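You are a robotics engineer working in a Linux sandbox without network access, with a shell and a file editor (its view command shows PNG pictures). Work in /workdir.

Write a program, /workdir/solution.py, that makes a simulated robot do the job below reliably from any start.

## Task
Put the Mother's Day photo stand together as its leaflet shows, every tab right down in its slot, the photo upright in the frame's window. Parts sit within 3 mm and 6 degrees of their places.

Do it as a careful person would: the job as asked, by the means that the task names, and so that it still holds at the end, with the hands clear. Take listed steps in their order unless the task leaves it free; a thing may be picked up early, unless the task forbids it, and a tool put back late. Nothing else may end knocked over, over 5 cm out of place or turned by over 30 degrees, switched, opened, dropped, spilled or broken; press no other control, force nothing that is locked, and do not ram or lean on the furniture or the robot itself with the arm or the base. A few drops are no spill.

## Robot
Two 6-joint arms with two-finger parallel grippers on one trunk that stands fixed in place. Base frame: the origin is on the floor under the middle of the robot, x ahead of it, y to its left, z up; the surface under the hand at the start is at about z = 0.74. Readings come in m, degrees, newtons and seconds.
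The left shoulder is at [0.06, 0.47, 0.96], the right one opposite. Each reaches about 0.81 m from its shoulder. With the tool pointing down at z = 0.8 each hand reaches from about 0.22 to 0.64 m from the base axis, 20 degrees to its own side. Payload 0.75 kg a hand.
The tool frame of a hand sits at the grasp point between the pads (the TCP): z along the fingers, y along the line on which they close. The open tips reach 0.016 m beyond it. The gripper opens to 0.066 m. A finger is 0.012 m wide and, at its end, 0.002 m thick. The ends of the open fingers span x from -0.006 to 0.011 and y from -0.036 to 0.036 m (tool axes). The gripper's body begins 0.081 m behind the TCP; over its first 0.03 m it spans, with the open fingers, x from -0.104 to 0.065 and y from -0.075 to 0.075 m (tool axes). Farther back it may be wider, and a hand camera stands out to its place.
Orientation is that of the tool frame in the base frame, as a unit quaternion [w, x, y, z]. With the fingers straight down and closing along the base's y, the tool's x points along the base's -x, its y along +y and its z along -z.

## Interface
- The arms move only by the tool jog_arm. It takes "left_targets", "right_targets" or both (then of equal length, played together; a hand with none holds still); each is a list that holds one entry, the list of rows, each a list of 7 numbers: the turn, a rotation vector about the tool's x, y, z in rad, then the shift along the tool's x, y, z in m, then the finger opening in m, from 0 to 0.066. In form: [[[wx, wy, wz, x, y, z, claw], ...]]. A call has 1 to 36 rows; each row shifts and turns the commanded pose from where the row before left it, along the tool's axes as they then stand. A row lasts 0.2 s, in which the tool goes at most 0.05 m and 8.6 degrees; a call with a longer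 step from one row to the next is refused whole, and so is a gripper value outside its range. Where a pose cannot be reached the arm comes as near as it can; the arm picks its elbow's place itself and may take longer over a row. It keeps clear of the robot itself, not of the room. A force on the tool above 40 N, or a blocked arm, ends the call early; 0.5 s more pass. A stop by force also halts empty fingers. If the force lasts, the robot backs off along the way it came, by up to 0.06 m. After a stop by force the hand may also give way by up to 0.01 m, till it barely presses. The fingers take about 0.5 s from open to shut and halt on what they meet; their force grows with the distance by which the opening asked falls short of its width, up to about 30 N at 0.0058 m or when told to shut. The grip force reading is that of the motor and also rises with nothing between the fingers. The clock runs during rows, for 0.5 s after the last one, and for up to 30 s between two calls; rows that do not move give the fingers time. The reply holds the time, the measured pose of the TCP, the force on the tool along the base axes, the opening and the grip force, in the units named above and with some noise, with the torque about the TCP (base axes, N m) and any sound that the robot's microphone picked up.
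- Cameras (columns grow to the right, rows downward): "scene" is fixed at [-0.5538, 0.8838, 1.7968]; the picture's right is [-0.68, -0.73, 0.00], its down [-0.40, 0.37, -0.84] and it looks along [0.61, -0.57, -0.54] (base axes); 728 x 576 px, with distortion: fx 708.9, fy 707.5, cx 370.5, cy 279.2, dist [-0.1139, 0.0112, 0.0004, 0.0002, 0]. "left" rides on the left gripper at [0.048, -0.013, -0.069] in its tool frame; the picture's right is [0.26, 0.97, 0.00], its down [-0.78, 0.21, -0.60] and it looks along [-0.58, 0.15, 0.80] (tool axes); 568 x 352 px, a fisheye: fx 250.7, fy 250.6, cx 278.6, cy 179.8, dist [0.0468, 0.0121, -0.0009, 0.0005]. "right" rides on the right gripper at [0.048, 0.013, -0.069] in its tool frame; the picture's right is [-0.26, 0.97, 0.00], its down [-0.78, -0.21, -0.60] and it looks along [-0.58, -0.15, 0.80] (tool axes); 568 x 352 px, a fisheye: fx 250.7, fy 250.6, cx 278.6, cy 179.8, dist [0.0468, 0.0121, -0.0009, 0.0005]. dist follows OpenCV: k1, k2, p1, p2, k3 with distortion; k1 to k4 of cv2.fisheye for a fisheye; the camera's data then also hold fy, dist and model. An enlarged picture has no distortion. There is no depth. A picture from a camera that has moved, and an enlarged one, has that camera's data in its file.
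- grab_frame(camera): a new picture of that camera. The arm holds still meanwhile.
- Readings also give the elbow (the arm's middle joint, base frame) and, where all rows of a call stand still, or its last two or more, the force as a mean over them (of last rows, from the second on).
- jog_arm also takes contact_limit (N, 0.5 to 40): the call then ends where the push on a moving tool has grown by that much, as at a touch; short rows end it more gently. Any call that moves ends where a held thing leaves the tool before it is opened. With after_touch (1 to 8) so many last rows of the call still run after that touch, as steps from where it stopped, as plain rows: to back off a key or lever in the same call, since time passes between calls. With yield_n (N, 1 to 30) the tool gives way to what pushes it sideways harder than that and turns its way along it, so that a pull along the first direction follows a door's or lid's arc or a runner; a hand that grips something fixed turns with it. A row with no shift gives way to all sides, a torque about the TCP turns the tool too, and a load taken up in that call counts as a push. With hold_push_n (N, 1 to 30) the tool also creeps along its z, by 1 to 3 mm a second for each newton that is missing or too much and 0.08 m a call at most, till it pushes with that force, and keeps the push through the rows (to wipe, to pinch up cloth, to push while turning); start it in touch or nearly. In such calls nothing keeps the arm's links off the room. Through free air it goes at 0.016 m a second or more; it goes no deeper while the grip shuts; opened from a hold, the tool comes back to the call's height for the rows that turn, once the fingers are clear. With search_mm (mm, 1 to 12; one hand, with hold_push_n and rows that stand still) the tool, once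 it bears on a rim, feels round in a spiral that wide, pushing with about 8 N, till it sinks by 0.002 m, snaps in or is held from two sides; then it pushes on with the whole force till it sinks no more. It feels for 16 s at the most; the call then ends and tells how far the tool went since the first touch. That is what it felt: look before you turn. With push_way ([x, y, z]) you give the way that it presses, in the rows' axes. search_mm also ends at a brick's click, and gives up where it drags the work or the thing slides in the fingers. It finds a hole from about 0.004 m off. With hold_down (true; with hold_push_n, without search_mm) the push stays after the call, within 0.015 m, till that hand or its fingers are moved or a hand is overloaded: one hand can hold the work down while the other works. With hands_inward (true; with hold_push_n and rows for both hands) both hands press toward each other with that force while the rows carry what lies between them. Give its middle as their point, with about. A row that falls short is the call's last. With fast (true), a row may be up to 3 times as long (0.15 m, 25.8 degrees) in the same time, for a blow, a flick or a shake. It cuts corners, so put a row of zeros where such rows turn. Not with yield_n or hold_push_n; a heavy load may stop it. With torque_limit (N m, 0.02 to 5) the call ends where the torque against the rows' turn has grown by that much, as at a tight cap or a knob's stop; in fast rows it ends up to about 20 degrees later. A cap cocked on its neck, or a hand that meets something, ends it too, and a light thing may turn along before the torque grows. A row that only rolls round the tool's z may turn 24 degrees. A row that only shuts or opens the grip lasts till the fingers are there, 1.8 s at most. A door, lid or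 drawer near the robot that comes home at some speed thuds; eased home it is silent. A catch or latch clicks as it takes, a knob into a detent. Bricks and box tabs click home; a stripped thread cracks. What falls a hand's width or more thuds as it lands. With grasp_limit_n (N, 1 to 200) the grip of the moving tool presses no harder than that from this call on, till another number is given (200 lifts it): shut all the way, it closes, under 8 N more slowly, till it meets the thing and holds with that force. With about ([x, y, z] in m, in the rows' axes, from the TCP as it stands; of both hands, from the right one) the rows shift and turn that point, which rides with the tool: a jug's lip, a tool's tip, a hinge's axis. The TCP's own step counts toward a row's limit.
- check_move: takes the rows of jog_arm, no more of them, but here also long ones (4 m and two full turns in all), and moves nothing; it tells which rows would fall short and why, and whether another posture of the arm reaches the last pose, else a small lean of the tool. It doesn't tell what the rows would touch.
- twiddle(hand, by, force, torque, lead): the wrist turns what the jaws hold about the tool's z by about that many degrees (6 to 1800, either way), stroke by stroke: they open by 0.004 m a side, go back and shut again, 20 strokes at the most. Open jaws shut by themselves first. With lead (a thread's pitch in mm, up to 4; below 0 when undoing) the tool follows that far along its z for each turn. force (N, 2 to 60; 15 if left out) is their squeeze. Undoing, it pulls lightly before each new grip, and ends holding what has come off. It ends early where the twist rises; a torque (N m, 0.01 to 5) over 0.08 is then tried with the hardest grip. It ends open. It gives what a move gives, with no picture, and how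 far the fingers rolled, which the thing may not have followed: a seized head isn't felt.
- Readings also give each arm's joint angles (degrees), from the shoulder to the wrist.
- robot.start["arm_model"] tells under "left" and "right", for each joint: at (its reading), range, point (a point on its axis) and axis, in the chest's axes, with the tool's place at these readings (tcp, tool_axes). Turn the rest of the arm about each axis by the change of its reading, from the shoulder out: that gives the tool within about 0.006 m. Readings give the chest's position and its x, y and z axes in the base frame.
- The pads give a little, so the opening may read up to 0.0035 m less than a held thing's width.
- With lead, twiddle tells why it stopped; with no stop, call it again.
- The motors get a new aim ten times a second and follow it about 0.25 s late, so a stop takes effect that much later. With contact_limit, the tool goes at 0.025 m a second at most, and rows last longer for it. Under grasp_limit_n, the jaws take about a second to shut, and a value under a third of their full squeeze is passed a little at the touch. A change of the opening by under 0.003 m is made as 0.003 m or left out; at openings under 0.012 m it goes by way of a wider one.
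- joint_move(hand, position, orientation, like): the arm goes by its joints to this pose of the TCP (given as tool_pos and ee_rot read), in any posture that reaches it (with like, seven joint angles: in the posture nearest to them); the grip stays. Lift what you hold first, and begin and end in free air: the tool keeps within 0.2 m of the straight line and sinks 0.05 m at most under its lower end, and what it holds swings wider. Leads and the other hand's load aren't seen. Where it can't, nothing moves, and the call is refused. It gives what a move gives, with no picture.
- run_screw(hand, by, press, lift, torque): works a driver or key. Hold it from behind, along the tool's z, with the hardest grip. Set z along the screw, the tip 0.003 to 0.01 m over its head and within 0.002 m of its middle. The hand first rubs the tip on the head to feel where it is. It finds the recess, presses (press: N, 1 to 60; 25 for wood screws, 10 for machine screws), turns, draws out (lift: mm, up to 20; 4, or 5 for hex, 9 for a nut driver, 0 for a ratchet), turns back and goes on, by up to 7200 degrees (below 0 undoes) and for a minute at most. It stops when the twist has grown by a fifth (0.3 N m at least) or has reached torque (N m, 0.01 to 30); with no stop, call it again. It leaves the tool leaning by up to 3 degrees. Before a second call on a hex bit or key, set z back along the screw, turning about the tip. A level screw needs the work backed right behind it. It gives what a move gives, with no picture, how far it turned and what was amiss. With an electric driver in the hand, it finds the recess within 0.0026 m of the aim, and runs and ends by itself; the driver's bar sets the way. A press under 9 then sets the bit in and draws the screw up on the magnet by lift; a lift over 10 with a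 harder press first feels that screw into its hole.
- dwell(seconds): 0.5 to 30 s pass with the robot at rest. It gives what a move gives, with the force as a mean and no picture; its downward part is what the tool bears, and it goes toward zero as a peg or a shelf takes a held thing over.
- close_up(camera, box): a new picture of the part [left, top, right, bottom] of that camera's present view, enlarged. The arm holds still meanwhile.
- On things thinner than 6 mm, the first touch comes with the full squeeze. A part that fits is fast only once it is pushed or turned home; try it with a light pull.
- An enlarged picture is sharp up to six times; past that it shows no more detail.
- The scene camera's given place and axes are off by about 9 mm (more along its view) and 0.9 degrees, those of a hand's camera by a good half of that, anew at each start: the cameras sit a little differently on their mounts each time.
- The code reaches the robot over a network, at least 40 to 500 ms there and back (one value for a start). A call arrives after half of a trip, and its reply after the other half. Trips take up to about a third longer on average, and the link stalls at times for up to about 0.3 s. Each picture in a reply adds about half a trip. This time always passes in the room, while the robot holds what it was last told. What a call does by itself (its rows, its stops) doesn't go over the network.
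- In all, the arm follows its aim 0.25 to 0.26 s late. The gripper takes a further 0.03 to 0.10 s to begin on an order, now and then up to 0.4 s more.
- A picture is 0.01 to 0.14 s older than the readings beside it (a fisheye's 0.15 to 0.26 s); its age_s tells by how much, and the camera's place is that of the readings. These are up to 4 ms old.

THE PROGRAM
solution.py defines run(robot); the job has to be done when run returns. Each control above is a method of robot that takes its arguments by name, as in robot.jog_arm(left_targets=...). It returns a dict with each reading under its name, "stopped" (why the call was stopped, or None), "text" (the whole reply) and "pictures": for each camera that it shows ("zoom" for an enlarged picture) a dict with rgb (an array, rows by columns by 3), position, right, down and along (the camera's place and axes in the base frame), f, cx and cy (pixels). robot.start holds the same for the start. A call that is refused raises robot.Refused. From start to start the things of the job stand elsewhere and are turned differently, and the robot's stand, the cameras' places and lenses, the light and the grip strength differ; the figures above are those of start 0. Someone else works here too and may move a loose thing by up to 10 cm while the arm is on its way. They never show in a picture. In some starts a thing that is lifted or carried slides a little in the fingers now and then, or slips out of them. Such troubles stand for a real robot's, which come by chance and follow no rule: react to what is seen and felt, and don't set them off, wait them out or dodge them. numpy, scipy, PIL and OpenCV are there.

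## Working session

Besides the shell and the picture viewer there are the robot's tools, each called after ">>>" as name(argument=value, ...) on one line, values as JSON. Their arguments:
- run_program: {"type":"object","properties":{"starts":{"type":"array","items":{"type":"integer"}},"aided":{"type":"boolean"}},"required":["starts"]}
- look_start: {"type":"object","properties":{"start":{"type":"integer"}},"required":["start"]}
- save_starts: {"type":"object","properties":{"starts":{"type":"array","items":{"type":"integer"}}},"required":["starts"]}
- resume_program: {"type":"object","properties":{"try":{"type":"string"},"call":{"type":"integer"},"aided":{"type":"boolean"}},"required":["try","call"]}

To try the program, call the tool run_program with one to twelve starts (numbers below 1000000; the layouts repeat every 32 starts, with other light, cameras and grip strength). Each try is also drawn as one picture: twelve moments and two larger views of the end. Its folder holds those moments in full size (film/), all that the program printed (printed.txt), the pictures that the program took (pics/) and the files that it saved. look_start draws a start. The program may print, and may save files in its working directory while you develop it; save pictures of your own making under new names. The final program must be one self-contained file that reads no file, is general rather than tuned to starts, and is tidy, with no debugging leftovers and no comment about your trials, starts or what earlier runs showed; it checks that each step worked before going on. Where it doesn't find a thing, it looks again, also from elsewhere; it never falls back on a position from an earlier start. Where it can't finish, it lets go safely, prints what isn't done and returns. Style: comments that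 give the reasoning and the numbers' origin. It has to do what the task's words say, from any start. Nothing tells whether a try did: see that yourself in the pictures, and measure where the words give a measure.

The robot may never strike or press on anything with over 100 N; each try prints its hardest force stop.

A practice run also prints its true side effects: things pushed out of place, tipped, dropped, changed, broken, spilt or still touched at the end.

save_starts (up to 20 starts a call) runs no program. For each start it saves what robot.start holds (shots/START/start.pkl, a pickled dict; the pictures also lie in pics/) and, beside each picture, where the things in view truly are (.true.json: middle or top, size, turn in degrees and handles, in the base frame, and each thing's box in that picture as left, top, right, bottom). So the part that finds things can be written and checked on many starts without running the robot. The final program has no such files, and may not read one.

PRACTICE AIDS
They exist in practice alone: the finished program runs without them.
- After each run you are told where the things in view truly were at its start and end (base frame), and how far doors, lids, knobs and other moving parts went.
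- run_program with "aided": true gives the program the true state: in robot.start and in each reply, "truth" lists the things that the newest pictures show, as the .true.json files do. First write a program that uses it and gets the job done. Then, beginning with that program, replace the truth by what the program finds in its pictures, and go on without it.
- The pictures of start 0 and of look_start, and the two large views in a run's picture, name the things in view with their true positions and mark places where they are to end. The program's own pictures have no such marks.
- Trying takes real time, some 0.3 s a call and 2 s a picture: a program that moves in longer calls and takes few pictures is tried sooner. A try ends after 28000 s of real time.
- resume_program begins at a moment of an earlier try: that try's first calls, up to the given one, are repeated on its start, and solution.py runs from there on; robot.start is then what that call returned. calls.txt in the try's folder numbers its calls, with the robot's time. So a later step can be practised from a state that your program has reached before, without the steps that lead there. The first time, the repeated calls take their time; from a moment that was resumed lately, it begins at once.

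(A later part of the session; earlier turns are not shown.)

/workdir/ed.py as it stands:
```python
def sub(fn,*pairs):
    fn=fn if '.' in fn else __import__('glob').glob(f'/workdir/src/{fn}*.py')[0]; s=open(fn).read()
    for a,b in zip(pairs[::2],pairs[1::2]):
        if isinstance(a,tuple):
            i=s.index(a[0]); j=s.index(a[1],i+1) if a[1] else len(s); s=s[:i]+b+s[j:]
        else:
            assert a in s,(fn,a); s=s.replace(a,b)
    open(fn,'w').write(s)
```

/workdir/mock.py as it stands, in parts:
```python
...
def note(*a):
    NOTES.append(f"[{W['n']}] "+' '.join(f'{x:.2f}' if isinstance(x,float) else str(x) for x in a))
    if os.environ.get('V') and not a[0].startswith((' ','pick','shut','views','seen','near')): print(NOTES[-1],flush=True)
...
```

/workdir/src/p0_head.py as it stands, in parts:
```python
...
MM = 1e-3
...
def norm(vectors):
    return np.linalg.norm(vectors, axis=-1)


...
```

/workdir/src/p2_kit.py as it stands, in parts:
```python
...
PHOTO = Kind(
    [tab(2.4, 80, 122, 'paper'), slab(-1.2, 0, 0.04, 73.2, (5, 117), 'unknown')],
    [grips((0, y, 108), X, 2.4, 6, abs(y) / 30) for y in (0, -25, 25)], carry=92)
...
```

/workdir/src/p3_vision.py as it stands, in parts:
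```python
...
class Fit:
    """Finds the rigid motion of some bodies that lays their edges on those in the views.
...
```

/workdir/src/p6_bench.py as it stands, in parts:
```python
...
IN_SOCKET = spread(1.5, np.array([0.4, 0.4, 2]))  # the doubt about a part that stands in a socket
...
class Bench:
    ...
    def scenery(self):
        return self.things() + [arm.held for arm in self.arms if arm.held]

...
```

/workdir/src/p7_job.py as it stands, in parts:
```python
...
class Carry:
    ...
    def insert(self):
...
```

```bash
cd /workdir && grep -E "PLAN frame|\] near" runs/036_start150/notes.txt | sed -n 3,24p | cut -c1-120; for x in 106:672 111:830 122:995 137:764 137:784 150:910; do grep "^\[${x#*:}\]" runs/036_start${x%:*}/notes.txt | grep -E "base|rose 0|crest 0|planter" | sed 's/ *fit[0-9]*//; s/\[[0-9]*\] //; s/  */ /g' | cut -c1-70 | tr '\n' ';'; echo; done;  awk -F'[][]' '$2>=660 && $2<=729' runs/036_start122/notes.txt | grep -vE "cam |base|planter" | cut -c1-120
```

```text
[91] PLAN frame 3.93 [('left', 0.0105, array([ 0.  , -0.97, -0.26]))]
[114] near [-0.48 -0.59  3.65] peck [ 0.79 -0.4  -0.05  1.18 -1.7   0.66] [-2.2  1.4  1.8]
[122] near [-0.91  0.8   3.25] peck [ 1.34 -0.3  -0.14  0.29 -0.24 -1.74] [-8.1  5.4  1.4]
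[131] near [-1.54  0.66  3.67] peck [ 0.94 -0.03 -0.14  0.25 -0.64  2.7 ] [-7.6  7.1  4.5]
[140] near [-0.4  -0.1   3.77] peck [ 0.78  0.   -0.17 -0.02 -1.7   0.7 ] [ 3.1 -1.   3.5]
[148] near [0.94 0.05 3.89] peck [ 1.1  -0.46 -0.03  1.37 -0.53  1.71] [ 0.6 -1.4  0.7]
[156] near [-0.46  0.33  3.99] peck [ 1.2   0.13  0.03 -0.69 -0.23  0.78] [-7.8  5.2  2.3]
[165] near [0.46 0.11 3.43] peck [ 1.01 -0.55 -0.06  1.65 -0.18  1.86] [ 0.7 -0.3  0.9]
[173] near [-0.51  1.05  4.31] peck [ 1.25  0.19 -0.01 -0.89 -0.05  0.9 ] [-8.5  5.3  3.1]
[181] near [-0.15  0.31  3.09] peck [ 1.26 -0.31  0.07  0.57 -0.34 -0.47] [-3.3  1.8  1.4]
[189] near [-0.05  0.23  3.46] peck [ 1.01 -0.09  0.02  0.22 -0.95  0.68] [ 0.8 -1.   1.2]
[197] near [-0.13  0.2   4.21] peck [ 1.35 -0.17 -0.17  0.21  0.44 -2.22] [-5.8  4.8  1.1]
[206] near [0.74 0.52 4.11] peck [ 0.71  0.07  0.03  0.47 -1.22  1.01] [4.  0.9 4.4]
[214] near [-0.81 -0.19  3.44] peck [ 1.08  0.14  0.23 -0.2  -0.82  0.71] [-2.4  1.7  2.2]
[222] near [-1.63 -0.29  3.24] peck [ 0.98 -0.05  0.06  0.7  -1.11  0.94] [-8.5  5.5  1.5]
[230] near [-1.58 -0.93  3.62] peck [ 1.   -0.1   0.01 -0.1  -1.56  1.35] [-1.7  0.4  1.9]
[238] near [-1.14  0.33  3.99] peck [ 0.78 -0.14 -0.02  0.97 -0.77  1.23] [-8.5  4.7  1.2]
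[247] near [2.71 3.58 3.51] peck [ 0.54 -0.33 -0.06  1.44 -2.07 -0.1 ] [ 3.1 -0.8  2.1]
[256] near [0.13 0.89 4.43] peck [ 0.7  -0.47 -0.03  0.99 -2.55  2.33] [-0.6  0.   1.5]
[265] near [0.33 0.92 3.58] peck [ 0.81 -0.13 -0.11  0.16 -1.25  0.59] [-5.2  3.9  2. ]
[273] near [-0.69  0.94  4.21] peck [ 1.26  0.14  0.08 -0.14  0.94 -3.61] [-8.2  5.1  0.4]
[358] near [0.93 0.42 5.87] peck [ 1.2  -0.25 -0.11  0.03  0.68 -2.68] [-1.1  2.1  1.1]
base 0.85 472 [-0. -0. -0.08 -0.22 0.34 -0. ];base 0.93 165 [-0.01 0. -0. 0.28 0.37 0.14];base 1.00 74 [ 0. -0. -0. 0.3 -0.08 -0.84];base 0.99 102 [-0. 0. 0. 0.74 0.57 -0.99];heart crest 0.48 21 [-0.05 -0.22 0.05 0.01 0.03 -1.74];planter 0.87 115 [ 0.9 0.26 0.42 0.02 -0.17 -0.92];first short rose 0.78 18 [ 0.29 -0.65 -0.01 -0.03 -0.01 -0.98];tall rose 0.45 64 [ 0.86 0.36 -0.01 0.02 -0.05 -1.39];
base 0.71 469 [ 0. -0. -0.33 0.09 0.22 0. ];base 0.87 153 [ 0. -0. 0. 0.55 0.82 0.27];base 0.95 105 [ 0. -0. 0.01 -0.19 -0.01 -0.52];base 0.97 90 [-0. 0. 0. 0.39 1.15 -0.57];heart crest 0.90 242 [-0.1 -0.31 -0.95 0.13 -0.39 -0.84];planter 0.79 289 [ 0.25 1.18 0.37 0.67 -0.2 -1.08];first short rose 0.42 60 [ 0.4 2.39 -0.06 0.25 -0.02 -0.91];second short rose 0.79 29 [ 0. 0.89 -0.01 0.15 0.03 -1.29];tall rose 0.61 54 [ 0.07 1. -0.04 0.16 0.05 -1.03];
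base 0.84 519 [ 0. -0. -0.09 -0.83 0.79 -0. ];base 0.97 189 [ 0. -0.01 0.01 0. 0.36 0.12];base 0.89 18 [ 0. -0. 0. 0.11 0. 0.42];base 0.96 157 [-0. -0.01 0.01 0.49 0.39 -0.11];heart crest 0.78 130 [ 0.63 0.13 1.15 0.17 0.58 -1.66];planter 0.91 97 [ 0.27 -0.78 0.19 -0.14 -0.07 0.18];first short rose 0.27 15 [-0.16 1.69 0.04 0.14 0.01 0.08];second short rose 0.64 11 [ 0.01 -0.36 -0.01 -0.02 0.01 -0.53];tall rose 0.85 46 [ 0.29 -0.19 -0. 0.01 0.03 0.1 ];
base 0.77 395 [-0. -0. 0.23 -0.1 1.88 0. ];base 0.96 70 [-0. -0. 0. 1.42 1.27 -1.85];base 0.88 150 [ 0.01 -0. 0.01 0.05 0.25 0.25];base 0.95 118 [-0. -0. 0.01 0.23 0.31 -0.65];heart crest 0.97 32 [-0.09 0.48 0.34 0.08 0.01 0.55];planter 0.70 240 [ 2.06 0.1 0.1 -0.36 -1.62 -0.39];first short rose 0.54 57 [ 2.95 -0.33 -0.04 -0.06 -0.31 0.1 ];second short rose 0.65 40 [ 1.87 -0.73 0.04 -0.07 -0.18 -1.05];tall rose 0.44 108 [ 2.25 -0.57 0.06 -0.22 -0.3 0.09];
base 0.77 469 [-0. -0. -0.29 0.21 -0.56 0. ];base 0.88 157 [ 0. -0. 0.01 -0.09 0.05 -0.08];base 0.94 107 [-0. -0. 0. 0.9 0.29 -1.21];base 0.99 95 [-0. 0. 0. 0.72 0.84 -0.89];heart crest 0.90 30 [-0.32 -0.18 0.05 0.06 0.05 -1.15];planter 0.71 126 [ 2.48 0.57 0.99 0.02 -0.72 -0.96];first short rose 0.38 37 [ 1.34 -0.82 -0.01 -0.1 -0.14 -0.03];second short rose 0.80 15 [ 0.59 -0.5 0.02 -0.06 -0.06 0.28];tall rose 0.52 54 [-0.31 0.87 0. 0.03 -0.01 -0.49];
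base 0.87 525 [-0. -0. -0.05 -0.42 0.33 -0. ];base 0.90 157 [-0. 0. 0. -0.06 -0.14 0.02];base 0.93 101 [ 0. -0. 0. 0.27 -0.34 0.24];base 0.97 117 [-0. 0. 0. 0.78 0.47 -1.46];heart crest 0.96 52 [-0.03 -0.95 -0.08 -0.13 0.14 0.74];planter 0.90 127 [ 1.3 0.45 0.2 0.16 -0.18 -0.53];first short rose 0.62 7 [ 0.34 -0.15 -0. -0.01 -0.04 -1.13];second short rose 0.45 38 [ 1.26 0.13 -0. -0.02 -0.14 0.65];tall rose 0.45 62 [ 0.48 0.09 0.01 -0. -0.04 -1.74];
[663]    fit692 part 0.70 498 [ 0.14 -0.73  0.87 -1.27 -0.34 -0.16]
[663]    fit693 part 0.73 493 [ 0.9   0.88 -0.07 -0.56  0.27 -0.17]
[663]   sighting pink [ -98.04 -371.42  759.25] 3 0.73 493 1.88
[663]    fit694 part 0.76 485 [ 0.04 -1.56 -1.38 -0.51 -1.14 -0.88]
[663]    fit695 part 0.76 484 [ 0.05 -0.02 -0.26 -0.01 -0.04  0.  ]
[663]   sighting pink [ -98.03 -371.4   759.26] 3 0.76 484 1.92
[663]    fit696 part 0.55 260 [-2.04  0.5   0.16 -2.09  0.71 -1.89]
[663]    fit697 part 0.55 269 [ 0.1   0.1  -0.   -0.34 -0.15 -0.35]
[663]   sighting pink [-161.44 -371.68  757.8 ] 3 0.55 269 0.37
[663]    fit698 part 0.57 262 [-2.65 -0.01  0.58 -2.15  1.   -2.26]
[663]    fit699 part 0.55 266 [ 0.11  0.08  0.16 -0.3  -0.12 -0.35]
[663]   sighting pink [-161.4  -371.68  757.79] 3 0.55 266 0.38
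[663]    fit700 part 0.62 238 [-0.18  2.52 -0.97 -1.54  0.19 -2.36]
[663]    fit701 part 0.64 226 [ 0.07 -0.16  0.12 -0.2  -0.07 -0.21]
[663]   sighting pink [-161.32 -371.66  757.87] 2 0.64 226 0.49
[663]    fit702 part 0.66 220 [-1.41  1.95 -0.15 -1.82  1.44 -2.33]
[663]    fit703 part 0.65 223 [ 0.06 -0.28  0.   -0.33 -0.01 -0.29]
[663]   sighting pink [-161.43 -371.68  757.8 ] 2 0.65 223 0.45
[663]    fit704 part 0.77 13 [-0.38 -1.08  0.05 -0.12 -0.36  0.39]
[663]    fit705 part 0.62 13 [ 0.03  0.16  0.01 -0.09 -0.07  0.05]
[663]   sighting pink [ 11.85  25.63 776.78] 1 0.62 13 -0.02
[663]    fit706 part 0.60 15 [-0.54  1.03  0.01 -0.12 -0.1  -0.05]
[663]    fit707 part 0.53 15 [ 0.03  0.07  0.   -0.01  0.01 -0.  ]
[663]   sighting pink [-35.05   3.73 789.84] 1 0.53 15 0.13
[663]    fit708 part 0.43 21 [-3.02 -6.09 -0.18  1.99 -1.2   0.19]
[663]    fit709 part 0.24 21 [-0.23 -0.36 -0.    0.17 -0.12 -0.01]
[663]   sighting pink [ 41.08 -89.72 773.49] 1 0.24 21 0.00
[663]    fit710 part 0.53 19 [ 4.41  0.39 -0.08 -0.07  1.04 -0.2 ]
[663]    fit711 part 0.19 26 [ 0.45  0.08 -0.01 -0.01  0.17 -0.04]
[663]   sighting pink [ 38.03 -92.51 778.1 ] 1 0.19 26 0.03
[663]    fit712 part 0.00 0 [0. 0. 0. 0. 0. 0.]
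[663]    fit713 part 0.00 0 [0. 0. 0. 0. 0. 0.]
[663]   sighting pink [ 29.21  48.08 783.02] 1 0.00 0 0.06
[663]    fit714 part 0.00 2 [0. 0. 0. 0. 0. 0.]
[663]    fit715 part 0.00 2 [0. 0. 0. 0. 0. 0.]
[663]   sighting pink [ 17.89  22.17 794.35] 1 0.00 2 0.07
[663]    fit716 part 0.87 15 [ 1.07  0.16 -0.06 -0.06  0.12  0.09]
[663]    fit717 part 0.87 15 [ 0.58 -0.1  -0.02  0.02  0.06  0.01]
[663]   sighting pink [-32.21  27.66 776.11] 1 0.87 15 0.15
[663]    fit718 part 1.00 14 [1.41 0.88 0.05 0.07 0.6  0.07]
[663]    fit719 part 0.93 14 [ 0.21  0.05  0.02  0.03  0.07 -0.01]
[663]   sighting pink [-33.41  24.32 778.39] 1 0.93 14 0.12
[663]    fit720 part 0.00 0 [0. 0. 0. 0. 0. 0.]
[663]    fit721 part 0.00 0 [0. 0. 0. 0. 0. 0.]
[663]   sighting pink [-36.51  51.59 778.37] 1 0.00 0 0.08
[663]    fit722 part 0.92 13 [ 1.06  0.19 -0.06 -0.08  0.11  0.09]
[663]    fit723 part 0.87 15 [ 0.12 -0.01 -0.02  0.01  0.01 -0.  ]
[663]   sighting pink [-32.17  27.58 775.83] 1 0.87 15 0.14
[663]    fit724 part 0.84 297 [-2.91  4.23 -3.62 -1.56  1.19  0.82]
[663]    fit725 part 0.84 314 [-0.02  0.27  0.1  -0.07 -0.12 -0.  ]
[663]   sighting red [-157.37 -380.62  754.36] 2 0.84 314 1.16
[663]    fit726 part 0.86 299 [-3.54  3.19  1.05 -0.98  0.23 -1.13]
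[663]    fit727 part 0.85 300 [-0.07  0.06  0.16 -0.01  0.02 -0.11]
[663]   sighting red [-156.51 -380.61  754.94] 2 0.85 300 1.12
[663]    fit728 part 0.48 610 [ 0.54 -0.44 -0.94 -1.54 -0.52  0.39]
[663]    fit729 part 0.47 602 [ 0.04 -0.02 -0.34 -0.02 -0.02 -0.02]
[663]   sighting red [ -88.02 -375.44  757.4 ] 3 0.47 602 0.67
[663]    fit730 part 0.49 622 [ 0.58 -0.5  -0.58 -1.57 -0.44  0.59]
[663]    fit731 part 0.49 623 [-0.07 -0.03 -0.11 -0.02  0.04  0.01]
[663]   sighting red [ -88.02 -375.45  757.37] 3 0.49 623 0.67
[663]    fit732 part 0.81 373 [ 0.2  -2.32 -1.08 -2.47 -0.7  -0.99]
[663]    fit733 part 0.78 361 [ 0.09  0.14 -0.04 -0.02 -0.09 -0.01]
[663]   sighting red [-158.83 -380.84  753.49] 3 0.78 361 0.86
[663]    fit734 part 0.81 378 [ 0.69  0.93  0.23 -0.06  0.91  0.98]
[663]    fit735 part 0.80 362 [-0.07 -0.1   0.63 -0.09  0.07 -0.  ]
[663]   sighting red [-158.83 -380.79  753.46] 3 0.80 362 1.04
[663]    fit736 part 0.91 11 [-0.33 -0.83  0.04  0.35 -0.19  0.39]
[663]    fit737 part 0.83 12 [ 0.01 -0.15  0.01  0.09 -0.02  0.03]
[663]   sighting red [-56.5   33.51 793.48] 1 0.83 12 -0.01
[663]    fit738 part 0.00 3 [0. 0. 0. 0. 0. 0.]
[663]    fit739 part 0.00 3 [0. 0. 0. 0. 0. 0.]
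[663]   sighting red [-37.14  27.15 783.97] 1 0.00 3 0.12
[663]    fit740 part 0.00 0 [0. 0. 0. 0. 0. 0.]
[663]    fit741 part 0.00 0 [0. 0. 0. 0. 0. 0.]
[663]   sighting red [  74.46 -129.86  771.12] 1 0.00 0 0.00
[663]    fit742 part 0.68 37 [-4.74  2.61  0.    1.44 -2.68 -0.42]
[663]    fit743 part 0.72 25 [ 0.12 -0.87  0.    0.06 -0.29 -0.04]
[663]   sighting red [ 29.48 -91.22 787.05] 1 0.72 25 -0.04
[663]    fit744 part 0.00 0 [0. 0. 0. 0. 0. 0.]
[663]    fit745 part 0.00 0 [0. 0. 0. 0. 0. 0.]
[663]   sighting red [ 35.9   60.7  780.59] 1 0.00 0 0.05
[663]    fit746 part 0.00 0 [0. 0. 0. 0. 0. 0.]
[663]    fit747 part 0.00 0 [0. 0. 0. 0. 0. 0.]
[663]   sighting red [ 47.03  50.28 770.59] 1 0.00 0 0.09
[663]    fit748 part 0.94 17 [-0.3   0.29  0.01 -0.1   0.47  0.05]
[663]    fit749 part 0.89 18 [-0.09  0.01  0.01 -0.03  0.08  0.01]
[663]   sighting red [-35.59  13.31 783.13] 1 0.89 18 0.13
[663]    fit750 part 0.00 0 [0. 0. 0. 0. 0. 0.]
[663]    fit751 part 0.00 0 [0. 0. 0. 0. 0. 0.]
[663]   sighting red [-34.16  41.5  777.55] 1 0.00 0 0.12
[663]    fit752 part 0.00 0 [0. 0. 0. 0. 0. 0.]
[663]    fit753 part 0.00 0 [0. 0. 0. 0. 0. 0.]
[663]   sighting red [-54.49 108.02 804.08] 1 0.00 0 0.00
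[663]    fit754 part 0.00 0 [0. 0. 0. 0. 0. 0.]
[663]    fit755 part 0.00 0 [0. 0. 0. 0. 0. 0.]
[663]   sighting red [ 20.2   74.29 784.  ] 1 0.00 0 0.06
[663] PLAN second short rose 1.62 [('right', 0.018000000000000002, array([ 0.99,  0.  , -0.13]))]
[667]    fit757 second short rose 0.92 59 [-0.02  0.01 -0.43 -0.28 -0.46 -0.  ]
[670] pick [-0.02  0.44  0.26  1.75  0.16 -0.22]
[672] shut 18.90 18.00 0.20 
[674] holding 0.96 18.90
[677] holding 0.96 18.90
[685] views [-23. 108. 160.] [-116.   40.   60.]
[685]    fit768 second short rose 0.60 175 [ 0.1   0.95 -0.74 -0.29  0.23  2.37]
[685] seen True True [-1.22 -1.44  0.03  0.59  2.97 12.47]
[685] room 0.22 [ 0.1   0.51 -0.75]
[688]   risen 4.00 0.22 0.17
[688] near [-0.53  0.95  3.74] peck [-0.32  0.38  0.32 -1.86 -0.06 -0.19] [-4.2  0.   2.7]
[690] holding 0.96 18.90
[695] views [-115.   41.   61.] [-71. 191.  87.]
[695]    fit779 second short rose 0.81 171 [-0.   -1.22 -0.13  0.17 -0.47 -1.59]
[695] seen True True [ 0.75  0.3   0.24 -0.33  1.46 10.34]
[695] room -2.51 [ 0.11 -0.71 -0.87]
[698]   risen 4.50 0.30 0.22
[698] near [-2.35 -0.8   1.83] peck [-0.18  0.66 -0.05 -1.47 -0.58  0.36] [-4.  -0.1  3.2]
[700] holding 0.93 18.90
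[705] views [-72. 192.  87.] [-165.   49.  103.]
[705]    fit790 second short rose 0.94 168 [-0.36 -1.13  2.4   0.22  0.4  -0.79]
[705] seen True True [ 0.59  2.57  0.51 -0.83 -0.92  9.19]
[705] room -4.37 [-0.23 -1.83  1.53]
[711] views [-165.   49.  103.] [ 59. 206. 294.]
[711]    fit799 second short rose 0.78 158 [ 0.02  0.04 -0.12 -0.62  0.62  2.05]
[711] seen True True [ 0.28  2.49 -0.06 -0.97 -0.8   9.18]
[711] room -4.87 [-0.21 -1.79  1.41]
[717] views [ 60. 204. 294.] [-138.   53.   49.]
[717]    fit808 second short rose 0.65 174 [-0.12  0.15  0.73 -0.38 -0.25  0.03]
[717] seen True True [ 0.32  3.11 -0.06 -1.18 -0.87  9.37]
[717] room -4.83 [-0.32 -1.64  2.15]
[717] BACK OUT the second short rose is not seen as it should sit over its place
[718] holding 0.92 18.90
[729] TROUBLE the second short rose is not seen as it should sit over its place
[729] checkpoint 168.76
```

```bash
cd /workdir && awk -F'[][]' '$2>=110 && $2<=280' runs/036_start150/notes.txt | grep -E "sink|seen" | cut -c1-100 | head -24; python3 - <<'EOF'
import glob,collections,numpy as np
R=collections.defaultdict(list)
for f in glob.glob('runs/03[2356]_*/notes.txt'):
    for l in open(f):
        if '] IN ' in l: w=l.split(); R[' '.join(w[2:-1])].append(int(w[-1]))
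for k,v in R.items(): print(k,len(v),round(np.mean(v),1),sorted(v)[-4:])
EOF
```

```text
[112] seen True True [-0.5  -0.36 -0.42 -3.49  1.71 10.19]
[120] seen True True [ 0.54 -0.07  0.97  0.84  0.85  8.53]
[123]   sink [-0.09  0.09  0.3   1.04 -1.29 -1.6 ] [ 8.5 -6.  -2.2]
[129] seen True True [ 0.38  0.5   0.4  -1.13  2.43  9.13]
[138] seen True True [ 0.08  0.    0.45  2.39 -0.23  9.27]
[146] seen True True [-0.01 -0.01  0.02  0.71  0.28  9.92]
[154] seen True True [ 0.04 -0.38 -0.08  1.86 -0.23 10.19]
[163] seen True True [ 0.13  0.11 -0.27 -0.61 -0.16 10.67]
[171] seen True True [ 0.2  -0.45  0.54  1.49  0.75 10.11]
[179] seen True True [-0.01  0.16 -0.53 -1.54 -1.21  9.97]
[187] seen True True [ 0.03 -0.06  0.11  2.14 -0.36  9.4 ]
[195] seen True True [-0.09 -0.06 -0.21  0.62  0.06 11.36]
[198]   sink [-0.21 -0.32  0.07  1.77 -1.26 -0.18] [ 8.5 -5.8 -1.8]
[204] seen True True [ 0.26 -0.37  1.21  0.51  0.45 10.35]
[212] seen True True [-0.27 -0.27 -0.07  2.07  0.63 10.01]
[220] seen True True [ 0.21  0.11  0.29  0.06 -0.51 10.17]
[228] seen True True [-0.06 -0.14 -0.03  0.25  1.14 10.43]
[236] seen True True [ 0.02  0.12  0.35 -0.51 -0.33 10.55]
[245] seen True True [ 0.73  0.34  0.97  0.22 -0.28  8.81]
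[254] seen True True [-0.18  0.24 -0.48 -1.04 -0.54 10.51]
[263] seen True True [-0.36 -0.74 -1.32  0.89 -0.36 10.84]
[271] seen True True [ 0.23 -0.12  0.68 -0.25 -0.85 10.12]
[274]   sink [-0.12 -0.17  0.06  0.94  0.1  -6.22] [ 2.3 -2.3 -2.3]
[275]   sink [ -0.16  -0.29   0.04   2.98  -0.32 -12.15] [-7.5  5.3  2.1]
strut 42 2.8 [6, 8, 10, 12]
frame 42 2.6 [6, 9, 12, 20]
photo 42 2.0 [5, 5, 9, 11]
heart crest 41 1.3 [2, 2, 2, 4]
dress form 41 2.1 [4, 5, 5, 8]
hat 42 2.2 [6, 6, 10, 14]
letter O 44 2.2 [6, 6, 6, 9]
left letter M 71 2.2 [5, 6, 6, 7]
right letter M 40 1.9 [5, 6, 6, 8]
planter 40 1.3 [3, 3, 3, 3]
first short rose 40 1.4 [2, 3, 4, 6]
second short rose 40 1.2 [2, 2, 2, 3]
tall rose 41 1.5 [3, 4, 4, 5]
```

```bash
cd /workdir && cat > /tmp/e.py <<'EOF'
import sys; sys.path.insert(0,'/workdir')
from ed import sub
sub('p6',("            before = part.pose\n","        note('INSPECT'"),
'''            # It was measured closely when it went in. Views of the whole stand only tell that it is still there.
            fit = Fit(views, [part], self.scenery(), part.pose, IN_SOCKET, spacing=5)
            if part.kind is not PHOTO and (fit.found < 0.35 * (fit.count - 20) or norm(fit.step[3:]) > 4 * MM):
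                part.socket = None
''')
sub('p7',"        for attempt in range(30):\n","        for _ in range(30):\n","attempt + 1)","_ + 1)")
EOF
python3 /tmp/e.py; cat src/p0_head.py src/p1_shapes.py; sed -n 1,94p src/p4_arm.py
```

```text
"""Puts the Mother's Day photo stand together."""
import contextlib
import functools
import itertools

import cv2
import numpy as np
from scipy.ndimage import grey_opening
from scipy.spatial import ConvexHull
from scipy.spatial.transform import Rotation

MM = 1e-3
DEG = np.pi / 180
X, Y, Z = np.eye(3)


class Trouble(Exception):
    """A step did not go as it should."""


# ---------------------------------------------------------------- poses

def pose(turn=None, at=(0, 0, 0)):
    """A 4x4 pose from a rotation matrix and a position."""
    out = np.eye(4)
    if turn is not None:
        out[:3, :3] = turn
    out[:3, 3] = at
    return out


def shift(by):
    return pose(None, by)


def rot(vector):
    """The rotation matrix of a rotation vector."""
    return cv2.Rodrigues(np.asarray(vector, float))[0]


def rotvec(turn):
    return Rotation.from_matrix(turn[:3, :3]).as_rotvec()


def motion(step):
    """The pose of a step: a rotation vector, then a shift."""
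    return pose(rot(step[:3]), step[3:])


def motions(steps):
    """The same for many steps."""
    out = np.tile(np.eye(4), (len(steps), 1, 1))
    out[:, :3, :3], out[:, :3, 3] = Rotation.from_rotvec(steps[:, :3]).as_matrix(), steps[:, 3:]
    return out


def step_of(frame):
    return np.r_[rotvec(frame), frame[:3, 3]]


def inv(frame):
    return pose(frame[:3, :3].T, -frame[:3, :3].T @ frame[:3, 3])


def apply(frame, points):
    return np.asarray(points) @ frame[:3, :3].T + frame[:3, 3]


def norm(vectors):
    return np.linalg.norm(vectors, axis=-1)


def unit(vectors):
    return vectors / (norm(vectors)[..., None] + 1e-12)


def spread(degrees, mm):
    """The covariance of a step with these standard deviations."""
    return np.diag(np.r_[np.ones(3) * degrees * DEG, np.ones(3) * mm * MM] ** 2)


def adjoint(frame):
    """Takes a small step given in the frame's axes to the axes that the frame is given in."""
    turn = frame[:3, :3]
    return np.block([[turn, np.zeros((3, 3))], [np.cross(frame[:3, 3], turn.T).T, turn]])


# ---------------------------------------------------------------- shapes

# What the surfaces look like under white light (red, green, blue), read off close-ups.
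COLOURS = {
    'unknown': (128, 128, 128), 'mat': (153, 165, 169), 'table': (200, 164, 111), 'wood': (159, 131, 91),
    'mint': (190, 220, 194), 'flutes': (66, 57, 40), 'card': (98, 77, 51), 'teal': (23, 43, 45),
    'red': (135, 52, 50), 'pink': (149, 89, 103), 'navy': (34, 31, 40), 'gold': (116, 87, 34),
    'straw': (169, 149, 105), 'soil': (91, 73, 60), 'box': (116, 113, 106), 'paper': (200, 195, 181),
    'green': (52, 78, 42)}
PAINT = {name: index for index, name in enumerate(COLOURS)}


class Solid:
    """The convex hull of some points, given in mm. Without a colour it is a hole."""

    def __init__(self, points, colour=None):
        self.points = np.asarray(points, float) * MM
        self.paint = PAINT[colour] if colour else -1
        hull = ConvexHull(self.points)
        self.triangles, self.normals, self.volume = self.points[hull.simplices], hull.equations[:, :3], hull.volume
        self.planes = hull.equations[np.unique(hull.equations.round(5), axis=0, return_index=True)[1]]
        self.edges = []
        for face, neighbours in enumerate(hull.neighbors):
            for corner, other in enumerate(neighbours):
                normals = hull.equations[[face, other], :3]
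                if other > face and normals[0] @ normals[1] < 0.9999:
                    self.edges.append(np.r_[self.points[np.delete(hull.simplices[face], corner)], normals])


def block(xs, ys, zs, colour=None):
    return Solid(list(itertools.product(xs, ys, zs)), colour)


def span(middle, size):
    return middle - size / 2, middle + size / 2


def plate(thickness, outline, colour=None):
    """A convex outline of (y, z) points, drawn out along x."""
    return Solid([(x, y, z) for x in span(0, thickness) for y, z in outline], colour)


def mirrored(half):
    return [(side * y, z) for y, z in half for side in (1, -1)]


def circle(radius, sides):
    """A polygon that runs as far outside the circle as inside it."""
    angles = (np.arange(sides) + 0.5) * 2 * np.pi / sides
    return np.c_[np.cos(angles), np.sin(angles)] * radius * 3 / (1 + 2 * np.cos(np.pi / sides))


def lathe(profile, colour=None, sides=16, x=0, y=0):
    """A convex profile of (radius, z) points, turned about z."""
    return Solid([(x + u, y + v, z) for radius, z in profile for u, v in circle(radius, sides)], colour)


class Shape:
    """A union of solids less some holes. `marks` are points along all edges, `pitch` mm apart, and `margin`
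    is how many mm other things should keep off the shape."""

    def __init__(self, *parts, pitch=1.5, margin=0):
        self.pitch, self.margin = pitch * MM, margin * MM
        self.solids = [part for part in parts if part.paint >= 0]
        parts = self.solids + [part for part in parts if part.paint < 0]
        self.planes = np.vstack([part.planes for part in parts])
        self.first = np.cumsum([0] + [len(part.planes) for part in parts])
        self.paints = np.array([solid.paint for solid in self.solids])
        self.corners = np.vstack([solid.points for solid in self.solids])
        self.low, self.high = self.corners.min(0), self.corners.max(0)
        marks = []
        for start, end, *normals in (edge for part in parts for edge in part.edges):
            count = int(np.ceil(norm(end - start) / self.pitch))
            marks += [(start + (end - start) * (i + 0.5) / count, unit(end - start), *normals)
                      for i in range(count)]
        self.marks = np.array(marks)

    def cast(self, origin, rays):
        """Distance, paint and surface normal where each ray first meets the shape."""
        slope = rays @ self.planes[:, :3].T + 1e-12
        meet = -(self.planes[:, :3] @ origin + self.planes[:, 3]) / slope
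        enter = np.maximum.reduceat(np.where(slope < 0, meet, -9), self.first[:-1], axis=1)
        leave = np.minimum.reduceat(np.where(slope > 0, meet, 9), self.first[:-1], axis=1)
        count = len(self.solids)
        depth = enter[:, :count]
        for hole in range(count, enter.shape[1]):
            inside = (enter[:, [hole]] - 1e-6 < depth) & (depth < leave[:, [hole]])
            depth = np.where(inside, leave[:, [hole]], depth)
        depth = np.where((depth > 0) & (depth < leave[:, :count] - 1e-6), depth, 9)
        nearest = depth.min(1)
        face = np.abs(meet - nearest[:, None]).argmin(1)
        facing = -np.sign(slope[np.arange(len(rays)), face])
        return nearest, self.paints[depth.argmin(1)], self.planes[face, :3] * facing[:, None]

    def distance(self, points):
        """A lower bound of each point's distance from the solids."""
        count = len(self.solids)
        planes = self.planes[:self.first[count]]
        return np.maximum.reduceat(points @ planes[:, :3].T + planes[:, 3], self.first[:count], axis=1).min(1)

    def skin(self):
        """Points spread evenly over the surface, two pitches apart, with their normals and paints."""
        points, normals, paints = [], [], []
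        for solid in self.solids:
            first, sides = solid.triangles[:, 0], solid.triangles[:, 1:] - solid.triangles[:, :1]
            area = np.cumsum(norm(np.cross(sides[:, 0], sides[:, 1]))) / 2 / (2 * self.pitch) ** 2
            face = np.searchsorted(area, np.arange(0.5, area[-1]))
            share = np.outer(np.arange(len(face)) + 0.5, (0.7549, 0.5698)) % 1  # fills a square evenly
            share = np.where(share.sum(1, keepdims=True) > 1, 1 - share, share)
            points.append(first[face] + (share[..., None] * sides[face]).sum(1))
            normals.append(solid.normals[face])
            paints += [solid.paint] * len(face)
        points, normals = np.vstack(points), np.vstack(normals)
        outer = self.distance(points + normals * 1e-5) > 0
        return points[outer], normals[outer], np.array(paints)[outer]

    def dots(self):
        """The points by which the shape's distance from others is judged."""
        points = np.r_[self.corners, self.marks[:, 0], self.skin[0]]
        return points[np.unique(points // (2 * self.pitch), axis=0, return_index=True)[1]]


class Body:
    """A shape at a pose in the board's frame."""

    def __init__(self, name, shape, at):
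        self.name, self.shape = name, shape
        self.put(at)

    def put(self, at):
        self.pose, corners = at, apply(at, self.shape.corners)
        self.low, self.high = corners.min(0) - self.shape.margin, corners.max(0) + self.shape.margin


def clearance(movers, obstacles, most=0.015):
    """The least gap between two sets of bodies beyond their margins, or `most` if it is wider than that."""
    lows, highs = (np.array([getattr(body, end) for body in obstacles]) for end in ('low', 'high'))
    for mover in movers:
        for index in np.flatnonzero(np.maximum(lows - mover.high, mover.low - highs).max(1) < most):
            shape = obstacles[index].shape
            margin = mover.shape.margin + shape.margin
            dots = apply(inv(obstacles[index].pose) @ mover.pose, mover.shape.dots)
            outside = np.maximum(shape.low - dots, dots - shape.high).clip(0)
            outside = np.sqrt(outside ** 2 @ np.ones(3))
            near = outside <= max(most + margin, 0)
            if near.any():
                gaps = np.maximum(shape.distance(dots[near]), np.where(outside > 0, outside, -9)[near])
                most = min(most, gaps.min() - margin)
    return most


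def cast(bodies, origin, rays):
    """Distance (9 for none), paint, normal and body index of what each ray meets."""
    depth, paint = np.full(len(rays), 9.0), np.zeros(len(rays), int)
    normal, owner = np.zeros((len(rays), 3)), np.full(len(rays), -1)
    for index, body in enumerate(bodies):
        start, local = apply(inv(body.pose), origin), rays @ body.pose[:3, :3] + 1e-12
        low, high = (body.shape.low - start) / local, (body.shape.high - start) / local
        enter = np.maximum(np.minimum(low, high).max(1), 0)
        near = np.flatnonzero((enter < np.maximum(low, high).min(1)) & (enter < depth))
        if len(near):
            far, paints, normals = body.shape.cast(start, local[near])
            front = far < depth[near]
            hit = near[front]
            depth[hit], paint[hit], owner[hit] = far[front], paints[front], index
            normal[hit] = normals[front] @ body.pose[:3, :3].T
    return depth, paint, normal, owner



# ---------------------------------------------------------------- arms
# Link lengths in m, fitted to the joint and tool readings. All joints at zero stretch the arm upward.

UPPER_ARM, FOREARM, WRIST = np.array([0.05955, 0, 0.3]), 0.3, 0.19974
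JOINT_AXES = np.array([Z, Y, Y, Z, Y, Z])
JOINT_PLACES = np.array([0 * Z, 0 * Z, UPPER_ARM, FOREARM * Z, 0 * Z, 0 * Z])
# Inside the joints' ranges, and off the straight elbow and wrist, where the posture could flip.
LOWEST, HIGHEST = np.array([[-110, -70, 28, -170, 10, -171], [110, 69.5, 146, 170, 121, 171]]) * DEG
WIDE_OPEN = 0.066
GRAIN = np.repeat([0.01 * DEG, 0.1 * MM], 3)  # the robot rounds each row to this


def rings(*sections):
    return Solid([(x, y, z) for z, xs, ys in sections for x in xs for y in ys], 'unknown')


# The robot's own parts in mm, from the task's figures and from each hand's pictures of the other.
FINGER_END = Shape(rings((16, (-2.5, 7.5), (0, 2)), (-29, (-15.5, 20.5), (2.5, 20))), pitch=1.5, margin=0.5)
FINGER_ROOT = Shape(rings((-29, (-15.5, 20.5), (2.5, 20)), (-44, (-27, 32), (3, 26)), (-81, (-27, 32), (0, 26))),
                    pitch=4, margin=3)
PALM = Shape(block((-33, 38), (-75, 75), (-115, -81), 'unknown'), block((-40, 40), (-48, 48), (-215, -115), 'unknown'),
             rings((-135, (-104, -30), (-23, 23)), (-81, (-104, -30), (-23, 23)), (-165, (-50, -30), (-23, 23))),
             block((35, 65), (-30, 30), (-108, -79), 'unknown'), pitch=6, margin=5)
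FORE_LINK = Shape(lathe([(38, -20), (42, 320)], 'unknown', 6), pitch=14, margin=8)
UPPER_LINK = Shape(rings((160, (-30, 58), (-40, 40)), (320, (-25, 80), (-40, 40))), pitch=20, margin=8)  # outer half
DECK = Shape(block((-250, 177), (-610, 610), (700, 835), 'unknown'),
             *[lathe([(75, 835), (75, 990)], 'unknown', 8, 60, y) for y in (-470, 470)], pitch=500, margin=15)


def joint_frames(joints):
    links = [pose(rot(axis * angle), place) for axis, place, angle in zip(JOINT_AXES, JOINT_PLACES, joints)]
    return list(itertools.accumulate(links, np.matmul))


def forward(joints):
    """The tool's pose as seen from the shoulder."""
    return joint_frames(joints)[-1] @ shift(Z * WRIST)


def jacobian(joints, frame):
    """The step, in the frame, that a turn of each joint makes."""
    return np.array([adjoint(inv(frame) @ link)[:, :3] @ axis
                     for link, axis in zip(joint_frames(joints), JOINT_AXES)]).T


def inverse(tools):
    """The joints for any number of tool poses; not a number where the wrist is out of reach."""
    wrist = tools[..., :3, 3] - tools[..., :3, 2] * WRIST
    upper, bend, far = norm(UPPER_ARM), np.arctan2(UPPER_ARM[0], UPPER_ARM[2]), norm(wrist)
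    far = np.where((far < upper + FOREARM) & (far > 0.1), far, np.nan)
    waist = np.arctan2(wrist[..., 1], wrist[..., 0])
    shoulder = (np.arctan2(norm(wrist[..., :2]), wrist[..., 2]) - bend
                - np.arccos((upper ** 2 + far ** 2 - FOREARM ** 2) / (2 * upper * far)))
    elbow = np.arccos((far ** 2 - upper ** 2 - FOREARM ** 2) / (2 * upper * FOREARM)) + bend
    outward, pitch = unit(wrist * (1, 1, 0)), (shoulder + elbow)[..., None]
    forearm = np.stack([outward * np.cos(pitch) - Z * np.sin(pitch), np.cross(Z, outward),
                        outward * np.sin(pitch) + Z * np.cos(pitch)], -2)
    rest = forearm @ tools[..., :3, :3]
    return np.stack([waist, shoulder, elbow, np.arctan2(rest[..., 1, 2], rest[..., 0, 2]),
                     np.arccos(rest[..., 2, 2].clip(-1, 1)), np.arctan2(rest[..., 2, 1], -rest[..., 2, 0])], -1)


def leeway(joints):
    """How far the joints are from their nearest limit; below zero where they can't be taken. The wrist has to stay
    0.18 m off the waist's axis, too, or the arm folds up against the trunk."""
    shoulder, elbow = joints[..., 1], joints[..., 2]
    out = UPPER_ARM[0] * np.cos(shoulder) + UPPER_ARM[2] * np.sin(shoulder) + FOREARM * np.sin(shoulder + elbow)
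    room = np.minimum(joints - LOWEST, HIGHEST - joints).min(-1)
    return np.nan_to_num(np.minimum(room, (out - 0.18) / FOREARM), nan=-1)


def camera_pose(picture):
    axes = np.c_[picture['right'], picture['down'], picture['along']]
    return pose(Rotation.from_matrix(axes).as_matrix(), picture['position'])


class Calibration:
    """Where an arm truly is, given its joint readings.

    Each joint reads some degrees off, and the shoulder and the camera sit some mm from their places. These 18
    errors are fitted to all the poses in which the hand's camera has found itself over the board."""

    DOUBT = np.r_[np.array([2, 1.5, 1.5, 3, 3, 3]) * DEG, [0.5 * DEG] * 3, [5 * MM] * 3,
                  [0.4 * DEG] * 3, np.array([25, 25, 4]) * MM]
    SCATTER = spread(0.08, 0.4)  # what the 18 errors leave unexplained

    def __init__(self, shoulder, lens):
        self.given = shoulder, lens
        self.sights = []
        self.cover = np.diag(self.DOUBT ** 2)
        self.take(np.zeros(18))
```

```bash
cd /workdir; ls; cat build.py; wc -l src/p*.py; cat src/p0_head.py
```

```text
a.py
b.py
b1.py
b2.py
bak_src_032
bak_src_033
bak_src_036
boot.py
build.py
c.py
cals.pkl
cr.py
dev.py
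ed.py
fing.pkl
g.py
g2.py
g3.py
h1.py
h10.py
h11.py
h12.py
h13.py
h14.py
h2.py
h3.py
h4.py
h5.py
h6.py
h7.py
h8.py
h9.py
k.py
k1.py
k10.py
k11.py
k12.py
k13.py
k14.py
k15.py
k16.py
k17.py
k2.py
k3.py
k4.py
k5.py
k6.py
k7.py
k8.py
k9.py
kitp.py
ld.py
m1.py
m10.py
m11.py
m12.py
m13.py
m14.py
m15.py
m2.py
m3.py
m4.py
m5.py
m6.py
m7.py
m8.py
m9.py
mkseen.py
mock.py
n.sh
o1
o2
o3
o4
p.pkl
pics
pk.py
poses.pkl
poses2.pkl
poses3.pkl
q.py
replay.py
res.py
runs
seen
shots
solution.py
src
st.py
st2.py
st3.py
st4.py
start0
stitch.py
surv
sysid.pkl
t1.py
t2.py
t3.py
t4.py
t5.py
t6.py
t7.py
t8.py
t9.py
tools.py
v.py
view
import glob,sys,re
s=''.join(open(f).read() for f in sorted(glob.glob('/workdir/src/p[0-9]*.py')))
if 'final' in sys.argv: s=''.join(l for l in s.splitlines(True) if not l.rstrip().endswith('#D'))
else:
    s+=open('/workdir/src/z_dev.py').read()
    for f in sys.argv[1:]: s+=open(f).read()
compile(s,'solution.py','exec'); open('/workdir/solution.py','w').write(s); print(s.count('\n'),'lines')
    86 src/p0_head.py
   171 src/p1_shapes.py
   231 src/p2_kit.py
   448 src/p3_vision.py
   332 src/p4_arm.py
   136 src/p5_plan.py
   311 src/p6_bench.py
   468 src/p7_job.py
  2183 total
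"""Puts the Mother's Day photo stand together."""
import contextlib
import functools
import itertools

import cv2
import numpy as np
from scipy.ndimage import grey_opening
from scipy.spatial import ConvexHull
from scipy.spatial.transform import Rotation

MM = 1e-3
DEG = np.pi / 180
X, Y, Z = np.eye(3)


class Trouble(Exception):
    """A step did not go as it should."""


# ---------------------------------------------------------------- poses

def pose(turn=None, at=(0, 0, 0)):
    """A 4x4 pose from a rotation matrix and a position."""
    out = np.eye(4)
    if turn is not None:
        out[:3, :3] = turn
    out[:3, 3] = at
    return out


def shift(by):
    return pose(None, by)


def rot(vector):
    """The rotation matrix of a rotation vector."""
    return cv2.Rodrigues(np.asarray(vector, float))[0]


def rotvec(turn):
    return Rotation.from_matrix(turn[:3, :3]).as_rotvec()


def motion(step):
    """The pose of a step: a rotation vector, then a shift."""
    return pose(rot(step[:3]), step[3:])


def motions(steps):
    """The same for many steps."""
    out = np.tile(np.eye(4), (len(steps), 1, 1))
    out[:, :3, :3], out[:, :3, 3] = Rotation.from_rotvec(steps[:, :3]).as_matrix(), steps[:, 3:]
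    return out


def step_of(frame):
    return np.r_[rotvec(frame), frame[:3, 3]]


def inv(frame):
    return pose(frame[:3, :3].T, -frame[:3, :3].T @ frame[:3, 3])


def apply(frame, points):
    return np.asarray(points) @ frame[:3, :3].T + frame[:3, 3]


def norm(vectors):
    return np.linalg.norm(vectors, axis=-1)


def unit(vectors):
    return vectors / (norm(vectors)[..., None] + 1e-12)


def spread(degrees, mm):
    """The covariance of a step with these standard deviations."""
    return np.diag(np.r_[np.ones(3) * degrees * DEG, np.ones(3) * mm * MM] ** 2)


def adjoint(frame):
    """Takes a small step given in the frame's axes to the axes that the frame is given in."""
    turn = frame[:3, :3]
    return np.block([[turn, np.zeros((3, 3))], [np.cross(frame[:3, 3], turn.T).T, turn]])
```

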